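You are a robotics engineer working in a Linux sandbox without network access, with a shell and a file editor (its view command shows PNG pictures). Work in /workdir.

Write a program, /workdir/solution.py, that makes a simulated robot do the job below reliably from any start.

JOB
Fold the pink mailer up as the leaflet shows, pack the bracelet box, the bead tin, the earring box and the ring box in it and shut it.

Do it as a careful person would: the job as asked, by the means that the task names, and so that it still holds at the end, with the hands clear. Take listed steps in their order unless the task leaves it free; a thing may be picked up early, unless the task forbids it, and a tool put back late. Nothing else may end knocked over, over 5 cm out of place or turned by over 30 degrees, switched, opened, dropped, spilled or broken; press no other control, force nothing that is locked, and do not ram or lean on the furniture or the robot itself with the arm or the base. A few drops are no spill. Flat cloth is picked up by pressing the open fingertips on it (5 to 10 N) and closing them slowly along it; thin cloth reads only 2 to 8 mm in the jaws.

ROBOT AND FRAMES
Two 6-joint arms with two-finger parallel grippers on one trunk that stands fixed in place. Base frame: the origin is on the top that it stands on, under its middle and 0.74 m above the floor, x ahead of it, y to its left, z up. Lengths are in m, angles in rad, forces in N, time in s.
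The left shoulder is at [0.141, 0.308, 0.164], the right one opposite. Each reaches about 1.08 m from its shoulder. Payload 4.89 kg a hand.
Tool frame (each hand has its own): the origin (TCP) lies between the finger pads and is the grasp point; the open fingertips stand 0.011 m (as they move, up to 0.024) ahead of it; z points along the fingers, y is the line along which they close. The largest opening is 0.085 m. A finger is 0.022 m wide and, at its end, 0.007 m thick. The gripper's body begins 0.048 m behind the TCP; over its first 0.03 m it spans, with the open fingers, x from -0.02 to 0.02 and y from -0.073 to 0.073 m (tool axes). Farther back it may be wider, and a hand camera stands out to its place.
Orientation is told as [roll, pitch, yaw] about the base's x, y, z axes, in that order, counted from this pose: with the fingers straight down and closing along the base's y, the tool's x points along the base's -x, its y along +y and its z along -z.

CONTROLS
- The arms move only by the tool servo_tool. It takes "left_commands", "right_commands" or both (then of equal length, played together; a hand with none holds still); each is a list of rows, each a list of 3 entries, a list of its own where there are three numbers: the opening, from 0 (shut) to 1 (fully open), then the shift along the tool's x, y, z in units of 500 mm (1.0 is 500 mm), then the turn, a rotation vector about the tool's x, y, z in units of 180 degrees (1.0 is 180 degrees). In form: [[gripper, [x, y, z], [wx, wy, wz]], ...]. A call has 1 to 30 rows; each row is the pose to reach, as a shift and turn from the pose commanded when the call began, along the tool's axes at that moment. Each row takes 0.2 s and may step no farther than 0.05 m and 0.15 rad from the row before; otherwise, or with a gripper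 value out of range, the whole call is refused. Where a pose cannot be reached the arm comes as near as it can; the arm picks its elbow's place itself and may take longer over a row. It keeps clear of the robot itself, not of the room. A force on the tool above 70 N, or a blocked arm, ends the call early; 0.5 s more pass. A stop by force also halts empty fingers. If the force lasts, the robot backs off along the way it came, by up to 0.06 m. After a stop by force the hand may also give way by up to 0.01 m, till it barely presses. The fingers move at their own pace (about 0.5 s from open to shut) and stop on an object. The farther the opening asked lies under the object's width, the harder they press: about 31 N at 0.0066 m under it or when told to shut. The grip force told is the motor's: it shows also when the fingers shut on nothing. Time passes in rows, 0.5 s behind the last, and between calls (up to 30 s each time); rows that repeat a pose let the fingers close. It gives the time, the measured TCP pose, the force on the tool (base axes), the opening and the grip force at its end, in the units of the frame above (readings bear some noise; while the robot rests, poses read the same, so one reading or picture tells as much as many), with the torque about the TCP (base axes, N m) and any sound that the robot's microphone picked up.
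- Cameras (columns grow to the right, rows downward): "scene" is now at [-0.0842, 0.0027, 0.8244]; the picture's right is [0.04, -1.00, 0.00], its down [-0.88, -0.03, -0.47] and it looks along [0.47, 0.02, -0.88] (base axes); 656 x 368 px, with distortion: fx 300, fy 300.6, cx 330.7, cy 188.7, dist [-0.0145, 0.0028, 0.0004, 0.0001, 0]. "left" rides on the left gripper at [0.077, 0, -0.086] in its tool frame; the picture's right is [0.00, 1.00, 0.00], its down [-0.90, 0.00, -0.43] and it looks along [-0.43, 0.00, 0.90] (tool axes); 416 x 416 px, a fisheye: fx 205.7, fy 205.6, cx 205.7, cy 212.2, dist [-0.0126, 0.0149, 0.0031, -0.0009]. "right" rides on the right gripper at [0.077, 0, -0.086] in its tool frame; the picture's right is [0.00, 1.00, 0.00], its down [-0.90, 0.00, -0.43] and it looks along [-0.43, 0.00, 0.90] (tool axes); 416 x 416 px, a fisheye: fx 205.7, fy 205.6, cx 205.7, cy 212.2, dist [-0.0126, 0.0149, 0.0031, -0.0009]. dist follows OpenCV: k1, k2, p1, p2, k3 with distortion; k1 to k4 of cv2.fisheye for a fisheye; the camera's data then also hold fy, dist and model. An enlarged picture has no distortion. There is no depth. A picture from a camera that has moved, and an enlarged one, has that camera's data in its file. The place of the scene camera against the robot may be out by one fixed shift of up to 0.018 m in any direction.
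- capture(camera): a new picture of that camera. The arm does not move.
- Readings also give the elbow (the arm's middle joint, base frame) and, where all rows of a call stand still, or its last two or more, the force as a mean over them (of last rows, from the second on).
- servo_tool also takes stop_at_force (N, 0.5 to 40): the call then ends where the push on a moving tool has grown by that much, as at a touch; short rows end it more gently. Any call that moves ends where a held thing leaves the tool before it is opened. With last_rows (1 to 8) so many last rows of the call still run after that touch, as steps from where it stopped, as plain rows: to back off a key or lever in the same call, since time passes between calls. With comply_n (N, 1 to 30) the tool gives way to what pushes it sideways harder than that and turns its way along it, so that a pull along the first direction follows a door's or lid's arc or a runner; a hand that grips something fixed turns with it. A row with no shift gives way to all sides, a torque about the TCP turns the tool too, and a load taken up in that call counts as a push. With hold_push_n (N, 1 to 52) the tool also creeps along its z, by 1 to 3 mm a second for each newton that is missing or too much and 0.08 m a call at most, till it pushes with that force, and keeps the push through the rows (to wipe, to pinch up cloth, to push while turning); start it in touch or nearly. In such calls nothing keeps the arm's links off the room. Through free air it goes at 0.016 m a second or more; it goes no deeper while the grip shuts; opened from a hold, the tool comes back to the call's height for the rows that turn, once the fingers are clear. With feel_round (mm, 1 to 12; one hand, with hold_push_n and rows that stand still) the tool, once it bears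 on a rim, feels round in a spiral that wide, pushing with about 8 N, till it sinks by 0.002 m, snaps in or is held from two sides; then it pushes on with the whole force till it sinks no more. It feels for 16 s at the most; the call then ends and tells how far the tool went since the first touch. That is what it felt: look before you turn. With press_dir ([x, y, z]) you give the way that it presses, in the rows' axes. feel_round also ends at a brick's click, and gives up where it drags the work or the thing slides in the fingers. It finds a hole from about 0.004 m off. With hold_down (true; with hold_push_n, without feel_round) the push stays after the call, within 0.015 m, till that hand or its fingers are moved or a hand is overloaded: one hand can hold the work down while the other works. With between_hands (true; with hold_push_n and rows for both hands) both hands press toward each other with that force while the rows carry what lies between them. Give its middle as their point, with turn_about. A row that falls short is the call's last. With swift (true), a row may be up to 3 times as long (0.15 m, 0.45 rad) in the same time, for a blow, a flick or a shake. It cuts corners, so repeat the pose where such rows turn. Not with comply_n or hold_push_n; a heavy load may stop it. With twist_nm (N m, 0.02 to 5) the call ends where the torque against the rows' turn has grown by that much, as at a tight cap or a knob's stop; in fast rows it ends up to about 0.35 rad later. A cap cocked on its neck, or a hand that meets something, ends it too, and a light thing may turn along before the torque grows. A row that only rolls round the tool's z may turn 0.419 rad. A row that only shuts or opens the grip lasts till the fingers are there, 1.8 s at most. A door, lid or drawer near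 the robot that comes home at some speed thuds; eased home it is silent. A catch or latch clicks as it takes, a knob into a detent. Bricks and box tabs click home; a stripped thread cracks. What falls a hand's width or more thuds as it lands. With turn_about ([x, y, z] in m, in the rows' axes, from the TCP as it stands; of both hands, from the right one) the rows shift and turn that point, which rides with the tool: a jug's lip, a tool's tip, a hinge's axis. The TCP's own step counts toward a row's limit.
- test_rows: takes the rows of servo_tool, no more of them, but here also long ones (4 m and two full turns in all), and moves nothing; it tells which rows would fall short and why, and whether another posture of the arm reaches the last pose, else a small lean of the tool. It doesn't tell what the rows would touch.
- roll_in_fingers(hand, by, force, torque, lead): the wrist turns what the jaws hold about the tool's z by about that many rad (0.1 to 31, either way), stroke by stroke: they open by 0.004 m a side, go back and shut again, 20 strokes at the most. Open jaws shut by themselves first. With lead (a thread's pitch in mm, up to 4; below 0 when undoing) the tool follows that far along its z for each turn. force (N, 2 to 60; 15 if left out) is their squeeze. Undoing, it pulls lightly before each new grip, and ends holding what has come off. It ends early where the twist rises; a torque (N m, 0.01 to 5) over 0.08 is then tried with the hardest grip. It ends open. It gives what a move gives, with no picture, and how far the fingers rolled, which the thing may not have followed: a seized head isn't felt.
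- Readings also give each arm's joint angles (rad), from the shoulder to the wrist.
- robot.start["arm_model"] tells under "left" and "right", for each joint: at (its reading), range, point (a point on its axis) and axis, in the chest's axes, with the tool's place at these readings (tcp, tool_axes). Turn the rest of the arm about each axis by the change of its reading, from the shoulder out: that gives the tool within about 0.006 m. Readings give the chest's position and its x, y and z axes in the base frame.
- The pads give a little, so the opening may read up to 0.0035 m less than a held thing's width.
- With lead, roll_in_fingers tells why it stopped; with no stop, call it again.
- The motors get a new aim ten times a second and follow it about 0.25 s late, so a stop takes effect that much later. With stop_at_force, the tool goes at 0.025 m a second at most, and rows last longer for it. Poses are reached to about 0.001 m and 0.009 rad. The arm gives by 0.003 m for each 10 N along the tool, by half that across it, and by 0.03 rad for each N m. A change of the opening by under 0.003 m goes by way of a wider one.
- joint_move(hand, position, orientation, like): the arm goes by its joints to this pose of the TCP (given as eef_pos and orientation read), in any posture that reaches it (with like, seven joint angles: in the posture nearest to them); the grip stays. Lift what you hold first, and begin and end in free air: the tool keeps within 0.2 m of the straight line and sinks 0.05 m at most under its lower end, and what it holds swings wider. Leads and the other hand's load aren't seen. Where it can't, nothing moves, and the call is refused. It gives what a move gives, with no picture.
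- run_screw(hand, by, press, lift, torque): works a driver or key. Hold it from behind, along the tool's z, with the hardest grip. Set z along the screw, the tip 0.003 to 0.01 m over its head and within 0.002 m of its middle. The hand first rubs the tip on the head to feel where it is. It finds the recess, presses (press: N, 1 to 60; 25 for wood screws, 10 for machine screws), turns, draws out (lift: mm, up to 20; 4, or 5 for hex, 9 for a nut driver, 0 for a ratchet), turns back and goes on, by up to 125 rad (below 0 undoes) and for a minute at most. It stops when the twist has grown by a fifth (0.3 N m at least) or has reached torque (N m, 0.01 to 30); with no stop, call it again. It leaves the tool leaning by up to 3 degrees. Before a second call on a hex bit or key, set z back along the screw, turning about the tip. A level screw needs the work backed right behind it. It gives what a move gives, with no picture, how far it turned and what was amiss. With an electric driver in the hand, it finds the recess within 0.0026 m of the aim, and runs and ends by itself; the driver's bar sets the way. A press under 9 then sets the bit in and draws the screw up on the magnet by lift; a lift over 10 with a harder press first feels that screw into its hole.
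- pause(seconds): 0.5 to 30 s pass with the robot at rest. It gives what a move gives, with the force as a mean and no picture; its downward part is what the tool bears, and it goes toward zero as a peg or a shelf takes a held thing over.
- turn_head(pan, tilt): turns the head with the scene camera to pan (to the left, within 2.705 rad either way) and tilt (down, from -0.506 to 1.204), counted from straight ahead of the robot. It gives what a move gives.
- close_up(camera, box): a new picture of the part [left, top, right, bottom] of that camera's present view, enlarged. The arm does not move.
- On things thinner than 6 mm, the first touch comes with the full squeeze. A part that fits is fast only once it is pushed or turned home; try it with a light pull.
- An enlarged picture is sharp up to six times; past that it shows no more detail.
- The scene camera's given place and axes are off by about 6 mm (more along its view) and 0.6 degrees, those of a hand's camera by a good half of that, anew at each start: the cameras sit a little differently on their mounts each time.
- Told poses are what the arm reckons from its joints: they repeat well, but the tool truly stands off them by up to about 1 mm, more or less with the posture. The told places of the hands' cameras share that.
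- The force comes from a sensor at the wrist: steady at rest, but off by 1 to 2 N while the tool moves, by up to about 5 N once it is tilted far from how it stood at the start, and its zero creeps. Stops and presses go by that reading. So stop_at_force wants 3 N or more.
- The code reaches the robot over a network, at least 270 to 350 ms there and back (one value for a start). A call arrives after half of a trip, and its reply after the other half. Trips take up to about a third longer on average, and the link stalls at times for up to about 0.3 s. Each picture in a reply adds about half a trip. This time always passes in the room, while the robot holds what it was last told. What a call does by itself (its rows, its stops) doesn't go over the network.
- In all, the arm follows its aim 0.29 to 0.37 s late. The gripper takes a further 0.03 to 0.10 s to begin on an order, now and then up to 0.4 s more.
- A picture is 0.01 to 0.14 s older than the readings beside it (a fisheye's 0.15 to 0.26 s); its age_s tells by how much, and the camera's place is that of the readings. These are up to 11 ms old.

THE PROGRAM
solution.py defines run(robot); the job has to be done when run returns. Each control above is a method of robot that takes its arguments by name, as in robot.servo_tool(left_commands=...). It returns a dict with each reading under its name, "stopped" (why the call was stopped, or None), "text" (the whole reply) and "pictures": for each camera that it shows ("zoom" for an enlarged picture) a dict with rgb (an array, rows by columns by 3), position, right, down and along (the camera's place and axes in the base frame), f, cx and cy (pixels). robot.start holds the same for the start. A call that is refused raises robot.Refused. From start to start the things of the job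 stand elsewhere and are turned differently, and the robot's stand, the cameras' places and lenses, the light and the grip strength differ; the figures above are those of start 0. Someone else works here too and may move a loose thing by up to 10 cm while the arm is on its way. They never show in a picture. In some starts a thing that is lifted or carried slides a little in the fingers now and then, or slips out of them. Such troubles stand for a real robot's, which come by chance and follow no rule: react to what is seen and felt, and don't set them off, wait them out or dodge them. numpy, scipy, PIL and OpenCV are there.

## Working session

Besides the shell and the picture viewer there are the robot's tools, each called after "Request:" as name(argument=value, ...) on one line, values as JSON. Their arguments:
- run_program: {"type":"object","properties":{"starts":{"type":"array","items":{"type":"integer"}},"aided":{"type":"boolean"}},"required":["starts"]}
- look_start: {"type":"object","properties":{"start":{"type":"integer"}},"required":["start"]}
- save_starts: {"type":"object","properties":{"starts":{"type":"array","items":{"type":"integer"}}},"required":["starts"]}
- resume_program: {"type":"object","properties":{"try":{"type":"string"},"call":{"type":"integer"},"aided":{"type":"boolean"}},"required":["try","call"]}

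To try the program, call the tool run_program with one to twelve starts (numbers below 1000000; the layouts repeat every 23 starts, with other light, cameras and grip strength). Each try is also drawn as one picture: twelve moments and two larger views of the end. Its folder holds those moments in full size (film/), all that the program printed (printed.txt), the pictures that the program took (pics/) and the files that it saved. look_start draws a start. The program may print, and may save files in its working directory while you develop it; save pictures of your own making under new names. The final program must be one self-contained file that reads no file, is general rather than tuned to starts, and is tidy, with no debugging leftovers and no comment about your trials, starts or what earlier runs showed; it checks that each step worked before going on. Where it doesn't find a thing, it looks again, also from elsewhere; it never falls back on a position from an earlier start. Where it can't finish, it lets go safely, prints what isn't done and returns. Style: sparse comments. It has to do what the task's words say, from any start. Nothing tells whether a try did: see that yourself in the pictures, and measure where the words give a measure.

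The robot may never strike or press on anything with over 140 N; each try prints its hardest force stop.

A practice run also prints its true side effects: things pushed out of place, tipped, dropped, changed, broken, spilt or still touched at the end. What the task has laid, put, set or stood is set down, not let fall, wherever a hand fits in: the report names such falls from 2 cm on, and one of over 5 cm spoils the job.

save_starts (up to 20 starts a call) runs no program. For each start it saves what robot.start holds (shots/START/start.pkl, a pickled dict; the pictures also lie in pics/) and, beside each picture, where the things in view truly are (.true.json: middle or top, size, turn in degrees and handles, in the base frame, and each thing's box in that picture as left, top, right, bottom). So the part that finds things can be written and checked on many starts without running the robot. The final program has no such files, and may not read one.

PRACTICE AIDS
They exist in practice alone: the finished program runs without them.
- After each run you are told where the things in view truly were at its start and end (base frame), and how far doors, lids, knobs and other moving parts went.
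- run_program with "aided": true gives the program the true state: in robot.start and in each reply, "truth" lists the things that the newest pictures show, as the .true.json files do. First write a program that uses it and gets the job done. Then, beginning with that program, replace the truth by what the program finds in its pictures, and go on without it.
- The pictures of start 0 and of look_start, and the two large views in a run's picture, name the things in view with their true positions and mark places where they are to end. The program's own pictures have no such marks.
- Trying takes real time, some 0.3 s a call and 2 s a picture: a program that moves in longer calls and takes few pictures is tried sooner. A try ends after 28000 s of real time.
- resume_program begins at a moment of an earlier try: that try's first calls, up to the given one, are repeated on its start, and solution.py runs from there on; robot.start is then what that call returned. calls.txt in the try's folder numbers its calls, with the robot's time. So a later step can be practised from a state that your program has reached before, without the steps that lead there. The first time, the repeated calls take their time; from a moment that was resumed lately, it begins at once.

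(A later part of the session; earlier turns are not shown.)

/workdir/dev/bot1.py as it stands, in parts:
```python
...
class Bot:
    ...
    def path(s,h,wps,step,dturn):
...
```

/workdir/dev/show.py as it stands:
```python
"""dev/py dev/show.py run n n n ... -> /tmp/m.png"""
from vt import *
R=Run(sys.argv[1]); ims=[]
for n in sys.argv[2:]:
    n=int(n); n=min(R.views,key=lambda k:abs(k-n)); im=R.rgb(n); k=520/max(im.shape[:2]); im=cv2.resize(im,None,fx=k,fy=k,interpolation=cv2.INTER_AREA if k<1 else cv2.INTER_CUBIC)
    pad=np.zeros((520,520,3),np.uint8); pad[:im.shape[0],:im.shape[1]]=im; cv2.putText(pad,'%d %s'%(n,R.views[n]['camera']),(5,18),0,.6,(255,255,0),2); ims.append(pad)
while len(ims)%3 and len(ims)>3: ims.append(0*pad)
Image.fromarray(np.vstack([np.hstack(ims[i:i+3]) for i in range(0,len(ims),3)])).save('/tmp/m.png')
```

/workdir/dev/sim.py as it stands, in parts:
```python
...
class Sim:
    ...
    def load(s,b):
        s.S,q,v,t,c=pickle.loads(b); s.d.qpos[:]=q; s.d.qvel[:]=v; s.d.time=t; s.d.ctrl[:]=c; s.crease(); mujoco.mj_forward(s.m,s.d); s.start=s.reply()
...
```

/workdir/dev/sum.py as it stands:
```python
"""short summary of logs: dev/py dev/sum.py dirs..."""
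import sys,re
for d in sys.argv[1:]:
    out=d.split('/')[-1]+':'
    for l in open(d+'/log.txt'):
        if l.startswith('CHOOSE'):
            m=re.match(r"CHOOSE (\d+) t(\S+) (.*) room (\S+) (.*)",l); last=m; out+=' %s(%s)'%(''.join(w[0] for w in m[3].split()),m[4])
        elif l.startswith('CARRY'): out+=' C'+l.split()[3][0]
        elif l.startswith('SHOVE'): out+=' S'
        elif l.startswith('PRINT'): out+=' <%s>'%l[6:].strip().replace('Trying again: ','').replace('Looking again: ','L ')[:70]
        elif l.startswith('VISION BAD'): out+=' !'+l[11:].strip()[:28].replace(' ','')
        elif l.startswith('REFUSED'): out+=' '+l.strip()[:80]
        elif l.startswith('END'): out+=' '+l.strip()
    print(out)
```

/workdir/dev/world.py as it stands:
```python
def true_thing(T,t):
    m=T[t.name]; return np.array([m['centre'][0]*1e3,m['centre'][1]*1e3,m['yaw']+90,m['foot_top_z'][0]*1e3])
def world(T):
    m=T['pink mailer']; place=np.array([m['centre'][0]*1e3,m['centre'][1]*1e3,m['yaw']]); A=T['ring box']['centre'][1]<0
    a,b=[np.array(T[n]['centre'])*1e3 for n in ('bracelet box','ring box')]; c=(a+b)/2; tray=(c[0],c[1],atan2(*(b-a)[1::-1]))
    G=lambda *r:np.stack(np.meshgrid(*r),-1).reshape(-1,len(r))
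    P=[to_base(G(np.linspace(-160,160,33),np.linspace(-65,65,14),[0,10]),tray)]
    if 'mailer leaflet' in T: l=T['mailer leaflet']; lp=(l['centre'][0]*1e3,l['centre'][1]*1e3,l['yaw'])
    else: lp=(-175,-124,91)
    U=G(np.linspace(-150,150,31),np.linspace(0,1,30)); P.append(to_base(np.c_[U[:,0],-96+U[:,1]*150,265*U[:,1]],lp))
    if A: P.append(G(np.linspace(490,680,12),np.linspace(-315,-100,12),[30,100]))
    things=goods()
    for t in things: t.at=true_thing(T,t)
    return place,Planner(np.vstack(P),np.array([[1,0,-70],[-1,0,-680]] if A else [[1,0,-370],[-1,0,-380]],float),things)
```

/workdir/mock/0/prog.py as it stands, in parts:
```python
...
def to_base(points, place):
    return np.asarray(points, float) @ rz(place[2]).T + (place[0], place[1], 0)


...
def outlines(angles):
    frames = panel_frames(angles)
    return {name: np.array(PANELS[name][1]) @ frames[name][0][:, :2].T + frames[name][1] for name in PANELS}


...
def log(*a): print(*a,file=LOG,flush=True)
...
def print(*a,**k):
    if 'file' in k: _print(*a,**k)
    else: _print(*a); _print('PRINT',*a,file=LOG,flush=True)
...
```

View /tmp/m.png

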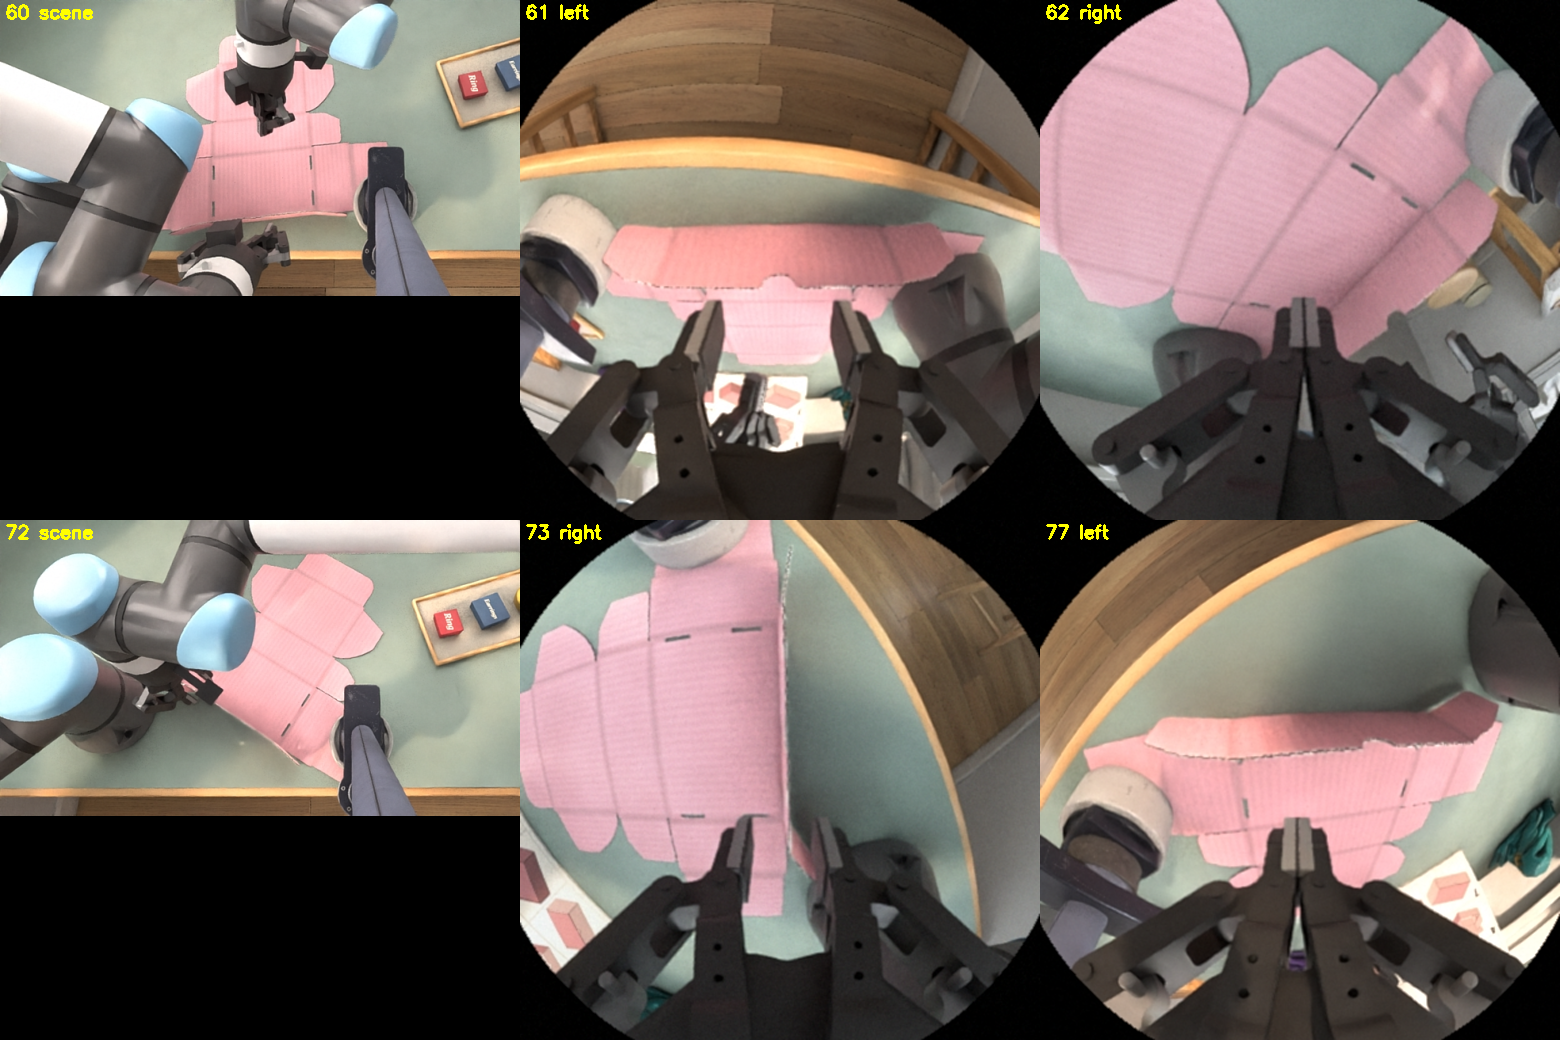

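```bash
cd /workdir; cat dev/vt.py | head -40; cat > /tmp/e1.py <<'E'
import sys; sys.path.insert(0,'/workdir/dev')
from vt import *
import re
for r in (26,47,30,33,41,40,28):
    L=open('/workdir/runs/041_start%d/log.txt'%r).read().split('\n')
    i=next(k for k,l in enumerate(L) if l.startswith('CARRY'))
    place=None; lfe=-9
    for l in L[i:i+14]:
        m=re.search(r'place \[([^\]]*)\]',l)
        if m and l.startswith('CONFIRM'): place=np.array(m.group(1).split(),float)
        if l.startswith('CARRY'): goal=np.array(re.findall(r'\[([^\]]*)\]',l)[1].split(),float)
        m=re.search(r' (carry|let_go) \[([^\]]*)\]',l)
        if m:
            o=np.array(m.group(2).split(),float); ref=place if m.group(1)=='carry' else goal
            t=np.append(to_base([o[0],o[1],0],ref)[:2],ref[2]+o[3])
            a=re.search(r'lfe=(-?\d+)',l); lfe=float(a.group(1)) if a else lfe
            O=to_base(outlines({'front':90,('front ear',-1):lfe})['front ear',-1],t)
            print(r,m.group(1),t.round(),lfe,O[2].round(),np.hypot(O[2,0]-60,O[2,1]-420).round())
E
dev/py /tmp/e1.py; dev/py -c "
import pickle
s=pickle.load(open('shots/0/start.pkl','rb'))
for j in s['arm_model']['left']['joints'] if 'joints' in s['arm_model']['left'] else [s['arm_model']['left']]: print(j)
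" 2>&1 | head -12 | cut -c1-400
```

```text
"""vision test helpers on the records of real runs"""
import sys,json,time,glob,pickle,os; import numpy as np
exec(''.join(open(f).read() for f in sorted(glob.glob('/workdir/src/[a-g]_*.py'))))
exec(open('/workdir/dev/world.py').read())
from cam import montage
from PIL import Image
np.set_printoptions(precision=1,suppress=True,linewidth=200)
def short(n): return n[0] if isinstance(n,str) else 'rl'[n[1]<0]+''.join(w[0] for w in n[0].split())
def shown(shape): return ' '.join('%s=%.0f'%(short(n),v) for n,v in shape.items())
class Run:
    def __init__(s,name):
        s.dir='/workdir/runs/'+name if 'mock' not in name else '/workdir/'+name; s.views={}; s.fits=[]; s.states={}; s.name=name
        f=open(s.dir+'/records.pkl','rb')
        try:
            while 1:
                k,d=pickle.load(f)
                if k=='view': s.views[d['n']]=d
                elif k=='fit': s.fits.append(d)
                else: s.states[d['n']]=d
        except (EOFError,pickle.UnpicklingError): pass
        s.cameras={c:Camera(c,3*[14]+3*[.8] if c=='scene' else 3*[4]+3*[.5]) for c in ('left','right','scene')}
        last=s.views[max(s.views)]
        for c in s.cameras: s.cameras[c].mount=last['mounts'][c]; s.cameras[c].gain=last.get('gains',{}).get(c)
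        pics=sorted((f for f in glob.glob(s.dir+'/pics/*.png') if not os.path.basename(f).startswith('000')),key=lambda f:int(os.path.basename(f).split('_')[0]))
        s.files=dict(zip(s.views,pics[-len(s.views):] if len(pics)>len(s.views)+1 else pics))
    def rgb(s,n): return np.array(Image.open(s.files[n]).convert('RGB'))
    def view(s,n):
        d=s.views[n]; aim={h:Pose(*v) for h,v in d['aim'].items()}
        known=np.vstack([balls(h,joints(h,[aim[h]]),aim[h].opening)[0] for h in HANDS]+[POST_BALLS[:29],*PEDESTAL.values()])
        radii=np.concatenate([RADII,RADII,POST_RADII[:29],PEDESTAL_RADII,PEDESTAL_RADII])
        known,radii=d.get('screens',(known,radii))
        v=View(s.cameras[d['camera']],dict(d['picture'],rgb=s.rgb(n)),known,radii,np.zeros((0,3)) if d['clutter'] is None else d['clutter'].astype(float)); v.n=n; v.d=d
        return v
def true_place(T,name='pink mailer'): m=T[name]; return np.array([m['centre'][0]*1e3,m['centre'][1]*1e3,m['yaw']])
def zero(): return {c:np.zeros(6) for c in ('scene','left','right')}
def draw(v,name,outl=None,mount=None,k=1):
    im=v.picture['rgb'].copy(); _,i,o=v.colour(name)
    im[v.hidden]=im[v.hidden]*0.6; im=cv2.resize(im,None,fx=k,fy=k,interpolation=cv2.INTER_LINEAR)
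    for o in outl or (): cv2.polylines(im,[np.int32(16*((v.project(o,mount)+.5)*k-.5))],True,(0,0,255),1,cv2.LINE_AA,4)
    e=np.int_((v.edges(name)[0]+.5)*k); im[e[:,1],e[:,0]]=(255,255,0)
26 carry [ 94. 182. 236.] -50.0 [ 79. 332.   7.] 90.0
26 let_go [ 91. 179. 238.] -31.0 [ 88. 330.   7.] 94.0
26 let_go [ 91. 179. 238.] -31.0 [ 88. 330.   7.] 94.0
47 carry [ 99. 180. 238.] -44.0 [ 84. 331.   7.] 92.0
47 let_go [ 97. 178. 239.] -26.0 [ 96. 330.   7.] 97.0
47 let_go [ 97. 178. 239.] -26.0 [ 96. 330.   7.] 97.0
30 carry [ 55. 188. 247.] -51.0 [ 12. 332.   7.] 100.0
30 let_go [ 47. 181. 251.] -24.0 [ 17. 329.   7.] 100.0
30 let_go [ 47. 181. 251.] -24.0 [ 17. 329.   7.] 100.0
33 carry [ 61. 195. 237.] -84.0 [ 19. 328.   7.] 101.0
33 let_go [ 50. 179. 243.] -48.0 [ 19. 326.   7.] 102.0
33 let_go [ 50. 179. 243.] -48.0 [ 19. 326.   7.] 102.0
41 carry [ 82. 184. 236.] -74.0 [ 49. 324.   7.] 97.0
41 let_go [ 78. 176. 239.] -36.0 [ 69. 328.   7.] 93.0
41 let_go [ 78. 176. 239.] -36.0 [ 69. 328.   7.] 93.0
40 carry [ 66. 189. 237.] 5.0 [ 96. 330.   7.] 97.0
40 let_go [ 69. 185. 236.] 3.0 [ 99. 327.   7.] 101.0
40 let_go [ 68. 184. 237.] 3.0 [ 96. 327.   7.] 100.0
28 carry [ 80. 187. 236.] -9 [102. 335.   7.] 95.0
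28 let_go [ 80. 186. 236.] -9 [103. 333.   7.] 97.0
28 let_go [ 80. 186. 236.] -9 [103. 333.   7.] 97.0
{'at': [-0.62343, -0.22183, 0.0, 1.86715, 1.6455, 1.57097, -0.62396], 'range': [[-2.96706, 2.96706], [-1.65806, 1.95477], [0.0, 0.0], [0.03491, 2.86234], [-1.15192, 4.76475], [-2.96706, 2.96706], [-3.05433, 3.05433]], 'point': [[0.06, 0.42, 0.0], [0.1406, 0.308, 0.0], [0.1406, 0.308, 0.0], [-0.0119, 0.3597, 0.4146], [0.3055, 0.5879, 0.3854], [0.3797, 0.4848, 0.3854], [0.4608, 0.5433, 0.2855]], 'ax
```

```bash
cd /workdir; dev/py dev/sum.py runs/041_start40 runs/041_start28 runs/041_start45 | cut -c1-900; grep -n "CHOOSE.*inner wall" runs/041_start40/log.txt; awk '/CHOOSE.*left inner wall/{c++} c>=2' runs/041_start40/log.txt | head -75 | cut -c1-190
```

```text
041_start40: fw(-5) S fw(9) bw(-14) Cl bw(0) rbe(-20) Cl rbe(12) rfe(-2) Cr rfe(13) lfe(7) lbe(-13) Cr lbe(-1) low(-6) Cr low(17) row(-20) Cr row(25) liw(-20) Cr liw(19) !angle('top',-1) !angle('inner',-1) liw(17) <a move was stopped in row 3 (left hand): the force on the tool passed > row(-20) Cr <the right hand missed the front wall> row(-20) Cr <a move was stopped in row 4 (right hand): the force on the tool passed> row(-20) Cr <a move was stopped in row 4 (right hand): the force on the tool passed> row(-20) Cr <the right hand missed the front wall> <FAILED the right outer wall would not go> END 373 t857/2658/114
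041_start28: fw(-20) S fw(15) bw(-18) Cl bw(14) rbe(-20) Cl rbe(25) rfe(18) lbe(-20) Cr lbe(14) lfe(-20) Cr lfe(14) low(14) row(-20) Cr row(24) riw(19) liw(-20) Cr liw(25) rw(18) lw(25) t(25) bb(18) bt(25) eb(19) rb(-20) Cr rb(15) l(20) <The mailer is folded, packed and shut.> END 457 t984/3030/103
041_start45: fw(25) bw(-20) Cr bw(13) rbe(14) rfe(12) lfe(15) lbe(-20) Cr lbe(15) low(9) row(4) riw(14) liw(-20) Cr liw(18) rw(25) lw(25) t(25) bb(13) bt(25) eb(25) <the fingers do not get round the earring box> eb(25) rb(23) l(2) Cr l(21) <The mailer is folded, packed and shut.> END 437 t984/2827/94
243:CHOOSE 278 t628/1955/75 left inner wall room -20 None
254:CHOOSE 289 t658/2038/80 left inner wall room 19 ('left', 0, 0, 'Brace')
283:CHOOSE 318 t723/2243/82 left inner wall room 17 ('left', 0, 1, 'Brace')
CHOOSE 289 t658/2038/80 left inner wall room 19 ('left', 0, 0, 'Brace')
  290 t662/2041/80 travel [0 1 1 1]  | r[ 92.3  47.3 119.3] F[ 0.8  0.5 -1.5] w0
  291 t665/2045/80 travel [0 1 1 1]  | l[-49.1 -95.7 120. ] F[ 0.8 -0.7 -0.4] w51
CONFIRM 293 t665/2060/81 place [214.5  98.3 244.4] error [-0.4  1.5  0.6] views [('s', 288), ('r', 289), ('l', 292), ('r', 293)] met [773. 469. 472. 735.] missed [0. 3. 6. 0.] doubt [0.3 0.3
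  294 t668/2063/81 brace [-0 1 1 1]  | r[83.9 56.7 69.8] F[ 0.5  0.3 -1.1] w0
  295 t671/2069/81 brace [-0 1 1 1] b=90 | r[83.8 34.5 59.3] F[ 0.3 -1.2  3.4] w0
  296 t677/2083/81 follow [-1 3 1 -0]  | l[-260.7   -1.   103.8] F[-0.4 -2.5 -1.5] w51
  297 t679/2090/81 follow [-0 4 1 -0] lo=49 | l[-187.5   -1.5   47.6] F[-1.3 -1.9 -1.1] w51
  298 t681/2097/81 follow [-0 4 1 -0] lo=88 lt=4 li=3 | l[-117.6   -1.1   81.1] F[-1.1 -2.8 -1.6] w51
  299 t684/2105/81 follow [1 4 1 -0] lbe=90 lo=90 lt=64 lfe=96 li=13 | l[-68.7  -0.7  63.4] F[-1.9 -2.3  0. ] w41
  300 t686/2110/81 follow [1 4 1 -0] lt=55 li=62 | l[-69.1  -1.   45.4] F[-0.3 -1.8  1.3] w37
  301 t690/2123/81 follow [1 4 1 1] rbe=90 lfe=90 li=124 | l[-83.   -0.9  23.1] F[ 1.  -0.4 -0.6] w6
  302 t693/2130/81 follow [1 4 1 -0] lt=61 li=119 | l[-83.6   1.   14.5] F[-3.7 -1.1 16.8] w6
  303 t694/2135/81 follow [0 5 1 -0] rbe=88 lt=52 li=106 | l[-82.9  -1.3  19.2] F[ 1.5 -1.1 -0.5] w40
  304 t696/2139/81 follow [-1 5 1 -0] lo=88 lt=43 li=93 | l[-82.8  -1.3  45. ] F[ 0.4 -0.9 -0.6] w40
  305 t698/2146/81 follow [1 5 1 -0] rbe=91 lt=37 li=83 | l[-69.4  -1.4  45.5] F[-1.5 -2.4 -0.7] w37
  306 t703/2161/81 follow [0 5 1 1] lo=90 lt=57 ro=38 li=123 | l[-82.9  -1.3  22.6] F[ 0.4 -1.3 -0.7] w6
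  307 t706/2169/81 follow [1 5 1 -0] lt=59 li=121 | l[-82.9   0.4  13.5] F[ 1.7 -2.1 15.1] w6
  308 t707/2175/81 follow [1 5 1 -0] lt=50 li=109 | l[-83.   -0.8  19.5] F[ 0.6 -0.6 -0.5] w40
  309 t709/2179/81 follow [-1 7 1 -0] lo=88 lt=42 li=95 | l[-82.8  -1.2  44.5] F[ 0.8 -1.3 -0.6] w40
  310 t711/2186/81 follow [2 7 1 -0] rbe=94 lt=36 li=83 | l[-69.   -1.1  45.1] F[-1.9 -1.7 -0.4] w37
  311 t716/2201/81 follow [-0 8 2 -0] rbe=92 lo=90 lt=57 li=123 | l[-83.5  -0.7  23. ] F[ 1.1 -0.6  0.4] w6
  312 t718/2210/81 follow [1 9 1 -0] lt=59 li=121 | l[-83.    0.7  14. ] F[ 2.  -1.6 15. ] w6
  313 t720/2214/81 follow [1 9 1 -0] lt=49 li=109 | l[-83.2  -0.9  19.5] F[ 0.9 -0.3 -1.2] w40
  314 t722/2219/81 follow [-6 10 1 -0] rbe=89 lt=33 lfe=87 li=74 | l[-83.1  -1.1  99.1] F[ 0.7 -0.5 -0.8] w40
  315 t723/2222/81 let_go [-6 10 1 -0] lbe=88 lo=52 | r[ 93.2  25.9 116.1] F[ 0.8 -0.4 -1.8] w0
LOCATE 318 t723/2243/82 place [225.8 100.  243.3] error [-0.1  0.2  0.7] views [('s', 316), ('l', 317), ('r', 318)] met [547. 446. 627.] missed [ 0. 16.  0.] doubt [0.3 0.4 0.1] | wrong lt=5
VISION BAD angle ('top', -1)
VISION BAD angle ('inner', -1)
CHOOSE 318 t723/2243/82 left inner wall room 17 ('left', 0, 1, 'Brace')
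  319 t728/2247/82 travel [-0 0 1 1]  | r[ 96.2  43.5 119.6] F[ 0.5 -0.2 -2.3] w0
  320 t730/2249/82 travel [-0 0 1 1]  | l[-50.3 -95.7 119.7] F[ 0.9 -0.2 -0.5] w50
CONFIRM 322 t730/2264/82 place [225.2  99.9 243.4] error [-0.4  0.7  0.6] views [('s', 316), ('l', 317), ('r', 318), ('l', 321), ('r', 322)] met [544. 442. 626. 373. 846.] missed [ 0. 16.  0
  323 t732/2267/82 brace [-0 1 1 1] b=80 | r[84.5 45.5 69.8] F[ 0.4  0.1 -1.4] w0
  324 t735/2272/82 brace [-0 1 1 1] b=86 | r[83.4 33.7 60.4] F[ 0.8 -1.5  4.1] w0
  325 t741/2289/82 follow [-1 8 1 -1] b=90 | l[-261.5   -0.9  103.7] F[-0.1 -2.  -1.4] w50
  326 t743/2294/82 follow [-1 8 1 -1]  | l[-187.4   -1.2   46.8] F[-1.1 -2.5 -1.5] w50
  327 t745/2300/82 follow [-1 8 1 -1]  | l[-117.9   -1.1   81.1] F[-0.8 -2.5 -1.4] w50
  328 t748/2310/82 follow [0 9 1 -1] rbe=92 lo=74 lt=45 lfe=142 li=66 | l[-69.2  -0.8  64.2] F[-2.5 -2.4  3.9] w44
  329 t750/2315/82 follow [-0 10 1 -1] lbe=89 lo=81 lt=34 rfe=88 lfe=151 li=76 | l[-68.5  -0.7  54.8] F[  1.4 -10.2  30.4] w38
  330 t754/2330/82 follow [-30 9 12 -2]8 rbe=88 lbe=87 lt=29 ro=30 f=92 lfe=147 li=82 | l[-82.6   0.7  38. ] F[ 2.5 -2.1 21.6] w69
  332 t758/2344/82 follow [-31 11 8 -1]5 lo=75 lt=42 ro=12 f=88 rfe=86 lfe=98 li=66 | l[-88.5   4.3  36.2] F[1.2 1.6 8.2] w35 r[84.  34.6 58.6] F[ 0.2  0.3 -1.3] w0
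    > stopped in row 6 (left hand): the held thing left the tool; the commanded pose is now the measured one
    > stopped in row 3 (left hand): the force on the tool passed its limit at 80 N (the readings are from after the stop); the commanded pose is now the measured one
  332 t758/2344/82 follow [-31 11 8 -1]5  | l[-88.5   4.3  36.2] F[1.2 1.6 8.2] w35 r[84.  34.6 58.6] F[ 0.2  0.3 -1.3] w0
PRINT Trying again: a move was stopped in row 3 (left hand): the force on the tool passed its limit at 80 N (the readings are from after the stop); the commanded pose is now the measured one
  333 t760/2350/82 back_off [-49 10 1 -0] lbe=89 lt=29 f=81 li=80 | l[-87.5   2.8  34.9] F[2.2 0.3 4.7] w59
  334 t762/2357/82 back_off [-51 9 1 -0] lbe=84 f=78 lfe=89 li=74 | l[-85.3   2.   95.9] F[ 0.9 -0.5 -0.3] w55
  335 t764/2361/82 back_off [-51 9 1 -0] b=80 lt=31 | r[93.  25.4 97.9] F[ 0.7  0.6 -2.3] w0
  339 t771/2394/83 travel [-51 9 1 -0]  | l[-490.8 -321.3  359.9] F[ 0.8 -0.6 -0.5] w55
  340 t776/2405/83 travel [-51 9 1 -0]  | r[731.4 287.4 360.6] F[ 0.8  0.3 -0.4] w0
  map tray [ 175.5 -217.   273.1] error [-3.5  3.   0.1]
  map leaflet [480.8 119.7 253.1] error [2.8 0.7 0.1]
LOCATE 342 t776/2441/92 place [254.8 140.7 242.2] error [-0.9  0.9  0.8] views [('s', 342)] met [1005.] missed [1.] doubt [0.5 0.4 0.2] | wrong rbe=6 lbe=7 rt=-6 | true l=-30 rbe=88 b=80 lbe
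CHOOSE 342 t776/2442/93 right outer wall room -20 None
CARRY 342 t776/2447/97 right 4 3 [254.8 140.7 242.2] -> [254.8 160.7 262.2]
  343 t794/2460/97 travel [-1 1 1 1]  | l[-228.7 -593.4  361. ] F[-0.   0.1 -0.5] w55
  345 t804/2474/98 travel [-1 1 1 1] lo=52 | r[-71.1 -56.5  93.7] F[-0.8  0.4  0.8] w35
CONFIRM 346 t804/2481/98 place [255.1 140.6 242.3] error [-0.7  0.6  0.7] views [('s', 342), ('r', 346)] met [1003.  607.] missed [0. 1.] doubt [0.3 0.3 0.1] | wrong lbe=7 | true l=-30 rbe=8
  347 t807/2486/98 take_wall [-1 -2 17 1]17 lbe=106 lo=61 lfe=111 li=92 | r[-51.2 -62.6  53.5] F[ 0.3  2.1 58.2] w38
  348 t809/2491/98 grip [-1 -1 12 -0]11 b=82 lbe=111 lo=64 lfe=119 | r[-49.1 -54.7  50.2] F[ 4.2  2.7 51.4] w30
PRINT Trying again: the right hand missed the front wall
  349 t811/2496/98 back_off [-0 -13 1 -4] lo=66 f=64 lfe=121 li=85 | r[-46.5 -54.4  39.9] F[ 5.4  1.5 27.3] w53
  351 t814/2504/98 back_off [-4 -20 1 -6] l=-31 b=79 lbe=88 lo=52 lfe=89 li=74 | l[-230.3 -594.1  360. ] F[ 0.6 -0.8 -0.1] w55 r[-66.3 -55.1  93.3] F[-0.3  0.1  0.7] w51
    > stopped in row 4 (right hand): the held thing left the tool; the commanded pose is now the measured one
  351 t814/2504/98 back_off [-4 -20 1 -6]  | l[-230.3 -594.1  360. ] F[ 0.6 -0.8 -0.1] w55 r[-66.3 -55.1  93.3] F[-0.3  0.1  0.7] w51
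LOCATE 353 t814/2520/98 place [237.4 154.3 236.2] error [-0.6  1.5 -0.2] views [('s', 352), ('r', 353)] met [950. 652.] missed [1. 0.] doubt [0.4 0.3 0.1] | wrong  | true l=-31 rbe=88 b=79 l
CHOOSE 353 t814/2520/99 right outer wall room -20 None
CARRY 353 t814/2526/103 right 4 4 [237.4 154.3 236.2] -> [237.4 154.3 266.2]
  354 t822/2534/103 travel [-1 1 1 -0]  | r[-70.8 -55.5  94.7] F[-0.3 -0.2  1.1] w34
CONFIRM 355 t822/2542/103 place [237.7 154.3 236.1] error [-0.5  1.3 -0.1] views [('s', 352), ('r', 353), ('r', 355)] met [950. 652. 688.] missed [1. 0. 1.] doubt [0.3 0.3 0.1] | wrong  | tr
  356 t825/2546/103 take_wall [-16 -6 2 -0]1 l=-28 b=92 lbe=138 lo=78 f=74 lfe=145 li=86 | r[-47.  -73.4  53.5] F[0.7 0.1 1.3] w35
    > stopped in row 4 (right hand): the force on the tool passed its limit at 73 N (the readings are from after the stop); the commanded pose is now the measured one
PRINT Trying again: a move was stopped in row 4 (right hand): the force on the tool passed its limit at 73 N (the readings are from after the stop); the commanded pose is now the measured on
  357 t827/2550/103 back_off [-16 -7 1 -0] b=80 lbe=88 lo=51 lfe=89 li=73 | r[-64.  -74.6 102.8] F[-0.9 -0.3  0.8] w35
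```

```bash
cd /workdir; sed -n 243,253p runs/041_start40/log.txt | cut -c1-420; grep -E "^LOCATE (278|318)" runs/041_start40/log.txt | cut -c150-; for r in 25 27 28 37 45 81; do echo == $r; awk '/CHOOSE.*inner wall room [0-9]/{c++; p=1; print} /^LOCATE/{p=0} p' runs/041_start$r/log.txt | grep -E "CHOOSE|follow|click|brace" | head -14 | cut -c1-150; done | head -60; dev/py dev/show.py 041_start40 288 292 293 316 317 318
```

```text
CHOOSE 278 t628/1955/75 left inner wall room -20 None
CARRY 278 t628/1959/79 right 2 21 [256.   39.9  74.8] -> [216.   99.9 244.8]
  279 t638/1969/79 travel [0 -1 1 0] rfe=86 | l[ 29.3 453.2 360.7] F[-1.4  0.5 -0.4] w51
  280 t640/1973/79 travel [0 -1 1 0]  | r[-38.9 -56.3  98.8] F[-0.6  0.2 -0.8] w34
CONFIRM 281 t640/1982/80 place [256.1  39.8  74.8] error [ 0.4 -0.9  0.2] views [('s', 276), ('l', 277), ('r', 278), ('r', 281)] met [1021.  440.  666.  615.] missed [ 0. 62.  0.  0.] doubt [0.3 0.3 0.1] | wrong l=-5 lfe=5 | true l=-30 rbe=88 b=70 lbe=87 lo=40 ro=40 f=78 rfe=86 lfe=88
  282 t643/1985/80 take_wall [0 -1 1 0]  | r[-30.7 -64.8  29.3] F[-0.9  0.5  0. ] w34
  283 t645/1989/80 grip [0 -1 1 0] b=69 f=90 | r[-30.4 -56.8  29.7] F[-0.9  0.3 -0.1] w2
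  285 t655/2015/80 carry [46 54 1 170]  | r[ 86.  103.6  29.4] F[ 0.3 -0.   1.8] w2
  286 t657/2019/80 let_go [2 1 1 0] f=78 | r[-29.5 -55.1  29. ] F[ 0.  -0.1  0.2] w30
  287 t658/2021/80 let_go [2 1 1 0]  | r[-37.6 -56.   98.5] F[ 0.1 -0.5  0.2] w30
LOCATE 289 t658/2038/80 place [215.7  98.6 244. ] error [0.4 0.6 1. ] views [('s', 288), ('r', 289)] met [778. 470.] missed [0. 3.] doubt [0.5 0.5 0.2] | wrong lfe=6 | true l=-30 rbe=88 b=70 lbe=87 lo=40 f=78 rfe=86 lfe=88
0. 59.  5.] doubt [0.3 0.3 0.1] | wrong  | true rbe=88 lbe=87 lo=40 ro=40 f=78 lfe=88
16.  0.] doubt [0.3 0.4 0.1] | wrong lt=57 li=16 | true rbe=88 lbe=88 lo=52 lt=33 lfe=87 li=74
== 25
CHOOSE 236 t562/1586/64 left inner wall room 8 ('left', 0, 0, 'Brace')
CHOOSE 236 t562/1586/64 left inner wall room 8 ('left', 0, 0, 'Brace')
  241 t574/1626/64 brace [-0 -0 1 -0]  | r[84.  57.  69.2] F[0.3 0.4 0.6] w0
  242 t578/1635/64 brace [-0 -0 1 -0] rbe=90 b=91 | r[83.3 34.1 59.1] F[-0.4 -0.8  4.7] w0
  243 t580/1641/64 follow [-0 -0 1 -0] lo=48 | l[-187.8    0.4   47.7] F[-0.3  1.8  0.2] w50
  244 t582/1649/64 follow [0 1 1 1] lo=87 lt=4 li=3 | l[-118.     0.    81.5] F[-0.8  2.  -0.3] w50
  245 t585/1656/64 follow [2 -0 1 1] lfe=90 rbe=92 lo=90 lbe=90 lt=65 li=11 | l[-69.1   0.2  63.7] F[-0.7  1.6  1.6] w42
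  246 t586/1661/64 follow [2 -0 1 1] lo=88 lt=94 li=19 | l[-69.1   0.4  46.6] F[0.3 1.6 1.8] w36
  247 t591/1674/64 follow [2 -0 1 1] rbe=94 lt=74 li=106 | l[-81.9   0.6  24.9] F[2.9 0.7 1.8] w6
  248 t594/1687/64 follow [1 0 1 1] lt=89 li=91 | l[-82.2   0.3  14.9] F[ 1.2  0.7 13.9] w6
    > heard: click, click
  249 t595/1692/64 follow [1 0 1 1]  | l[-82.9   0.4  20.3] F[ 0.3  0.2 -0.2] w40
  250 t597/1697/64 follow [1 0 1 1]  | l[-82.9   0.4 100.8] F[-0.2  0.3 -0.2] w40
CHOOSE 254 t599/1731/65 right inner wall room 12 ('right', 0, 1, 'Pinch')
== 27
CHOOSE 221 t531/1581/61 left inner wall room 7 ('left', 0, 1, 'Brace')
CHOOSE 221 t531/1581/61 left inner wall room 7 ('left', 0, 1, 'Brace')
  226 t543/1623/62 brace [-1 1 1 0]  | r[83.6 56.8 70. ] F[-0.2 -0.8  0.4] w0
  227 t546/1629/62 brace [-1 1 1 0] b=91 | r[83.7 35.  59.7] F[ 0.1 -1.7  5.8] w0
  228 t548/1639/62 follow [-1 1 1 0] ro=38 lo=49 | l[-188.4    0.3   48.1] F[-0.8 -0.6 -0.2] w50
  229 t550/1646/62 follow [0 1 2 1]1 rbe=89 lbe=89 lo=86 lt=4 li=3 | l[-118.1   -0.1   81.5] F[-0.6 -1.3 -0.9] w50
  230 t553/1652/62 follow [1 0 1 1] lfe=90 lo=90 lt=66 li=11 | l[-69.3  -0.1  63.4] F[-0.8 -1.5  0.8] w42
  231 t554/1656/62 follow [1 0 1 1] lt=96 li=18 | l[-69.4  -0.6  45.9] F[-0.9  0.3  1. ] w34
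  232 t558/1668/62 follow [-0 2 1 1] lt=72 li=109 | l[-83.7   0.1  23.5] F[ 1.4  2.2 -0.3] w6
  233 t561/1676/62 follow [0 2 1 1] lt=89 li=92 | l[-82.9  -0.3  16.3] F[-2.   1.2 18.3] w7
    > heard: click, click
  234 t563/1680/62 follow [0 2 1 1]  | l[-84.   -0.4  20. ] F[-0.5 -0.1 -0.2] w40
  235 t564/1685/62 follow [0 2 1 1]  | l[-84.2   0.1 100.4] F[-0.5 -0.4 -0.4] w40
CHOOSE 239 t566/1723/63 right inner wall room 17 ('right', 0, 4, 'Rest')
== 28
CHOOSE 267 t590/1858/73 right inner wall room 19 ('right', 0, 0, 'Brace')
CHOOSE 267 t590/1858/73 right inner wall room 19 ('right', 0, 0, 'Brace')
  272 t600/1891/74 brace [-0 0 1 1]  | l[-82.9  61.1  69. ] F[ 0.3  1.6 -0.2] w0
  273 t604/1899/74 brace [-0 0 1 1] b=92 | l[-82.8  34.   59.2] F[-0.7  0.6  4.9] w0
  274 t606/1904/74 follow [-0 0 1 1] ro=48 rt=3 ri=3 | r[186.9  -0.3  47.4] F[ 1.7 -0.7  0.8] w51
  275 t608/1909/74 follow [-0 0 1 1] ro=87 rfe=89 | r[117.4  -0.2  80.8] F[ 1.1 -1.2 -0.8] w51
  276 t611/1917/74 follow [-0 0 1 1] rbe=90 ro=89 rt=68 ri=11 | r[68.9 -0.1 63.2] F[ 0.5 -0.8  0.6] w42
  277 t613/1921/74 follow [-0 0 1 1] rt=89 ri=26 | r[68.8  0.8 45.4] F[-0.3 -0.   0.8] w36
  278 t617/1932/74 follow [-1 0 1 -0] lbe=93 rt=72 ri=108 | r[81.6  0.5 24.1] F[-3.4  0.1  1.6] w6
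  279 t620/1939/74 follow [-2 1 1 1] lbe=95 rt=90 ri=91 | r[81.2  1.8 15.3] F[-2.2  0.4 17.6] w6
    > heard: click, click
  280 t622/1942/74 follow [-2 1 1 1]  | r[83.2  0.  19.8] F[-0.1 -0.1 -0.3] w40
  281 t623/1945/74 follow [-2 1 1 1]  | r[82.7 -0.3 99.9] F[-0.4  0.2 -0.3] w40
CHOOSE 295 t652/2051/84 left inner wall room 25 ('left', 0, 0, 'Pinch')
== 37
CHOOSE 222 t523/1585/56 left inner wall room 15 ('left', 0, 1, 'Brace')
CHOOSE 222 t523/1585/56 left inner wall room 15 ('left', 0, 1, 'Brace')
  227 t535/1627/57 brace [-0 -1 1 0]  | r[82.9 58.5 70.2] F[ 1.2 -0.4  1.1] w0
  228 t539/1634/57 brace [-0 -1 1 0] rbe=93 b=92 | r[83.3 34.5 59.6] F[1.5 0.8 3.9] w0
  229 t541/1640/57 follow [-0 -1 1 0] lo=49 | l[-186.9    0.5   47.5] F[-2.3  0.6  3.6] w50
  230 t544/1648/57 follow [-0 -1 1 0] lo=88 lt=4 li=3 | l[-117.1    0.4   81.5] F[-0.2  1.   0.5] w50
  231 t546/1654/57 follow [-0 -1 1 0] lfe=90 lo=90 lt=66 li=11 | l[-68.6   0.7  63.2] F[-0.9  0.5  2.4] w42
  232 t548/1662/57 follow [0 -2 1 0] rbe=97 lt=74 li=42 | l[-68.3   0.6  45.9] F[-2.  -0.3  2.9] w34
  233 t552/1675/57 follow [1 -2 1 0] rbe=102 lt=72 li=108 | l[-82.4   0.6  24.1] F[0.5 0.2 1. ] w6
  234 t555/1683/57 follow [3 -1 1 0] rbe=106 lt=89 li=91 | l[-81.2   0.9  16.6] F[-2.2  0.6 19.7] w6
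    > heard: click, click
  235 t556/1687/57 follow [3 -1 1 0]  | l[-82.6   0.3  19.5] F[-0.2 -0.  -0.5] w40
  236 t558/1691/57 follow [3 -1 1 0]  | l[-83.1   0.5  99.4] F[ 0.2  0.2 -0.1] w40
CHOOSE 240 t560/1729/58 right inner wall room 15 ('right', 0, 1, 'Pinch')
```

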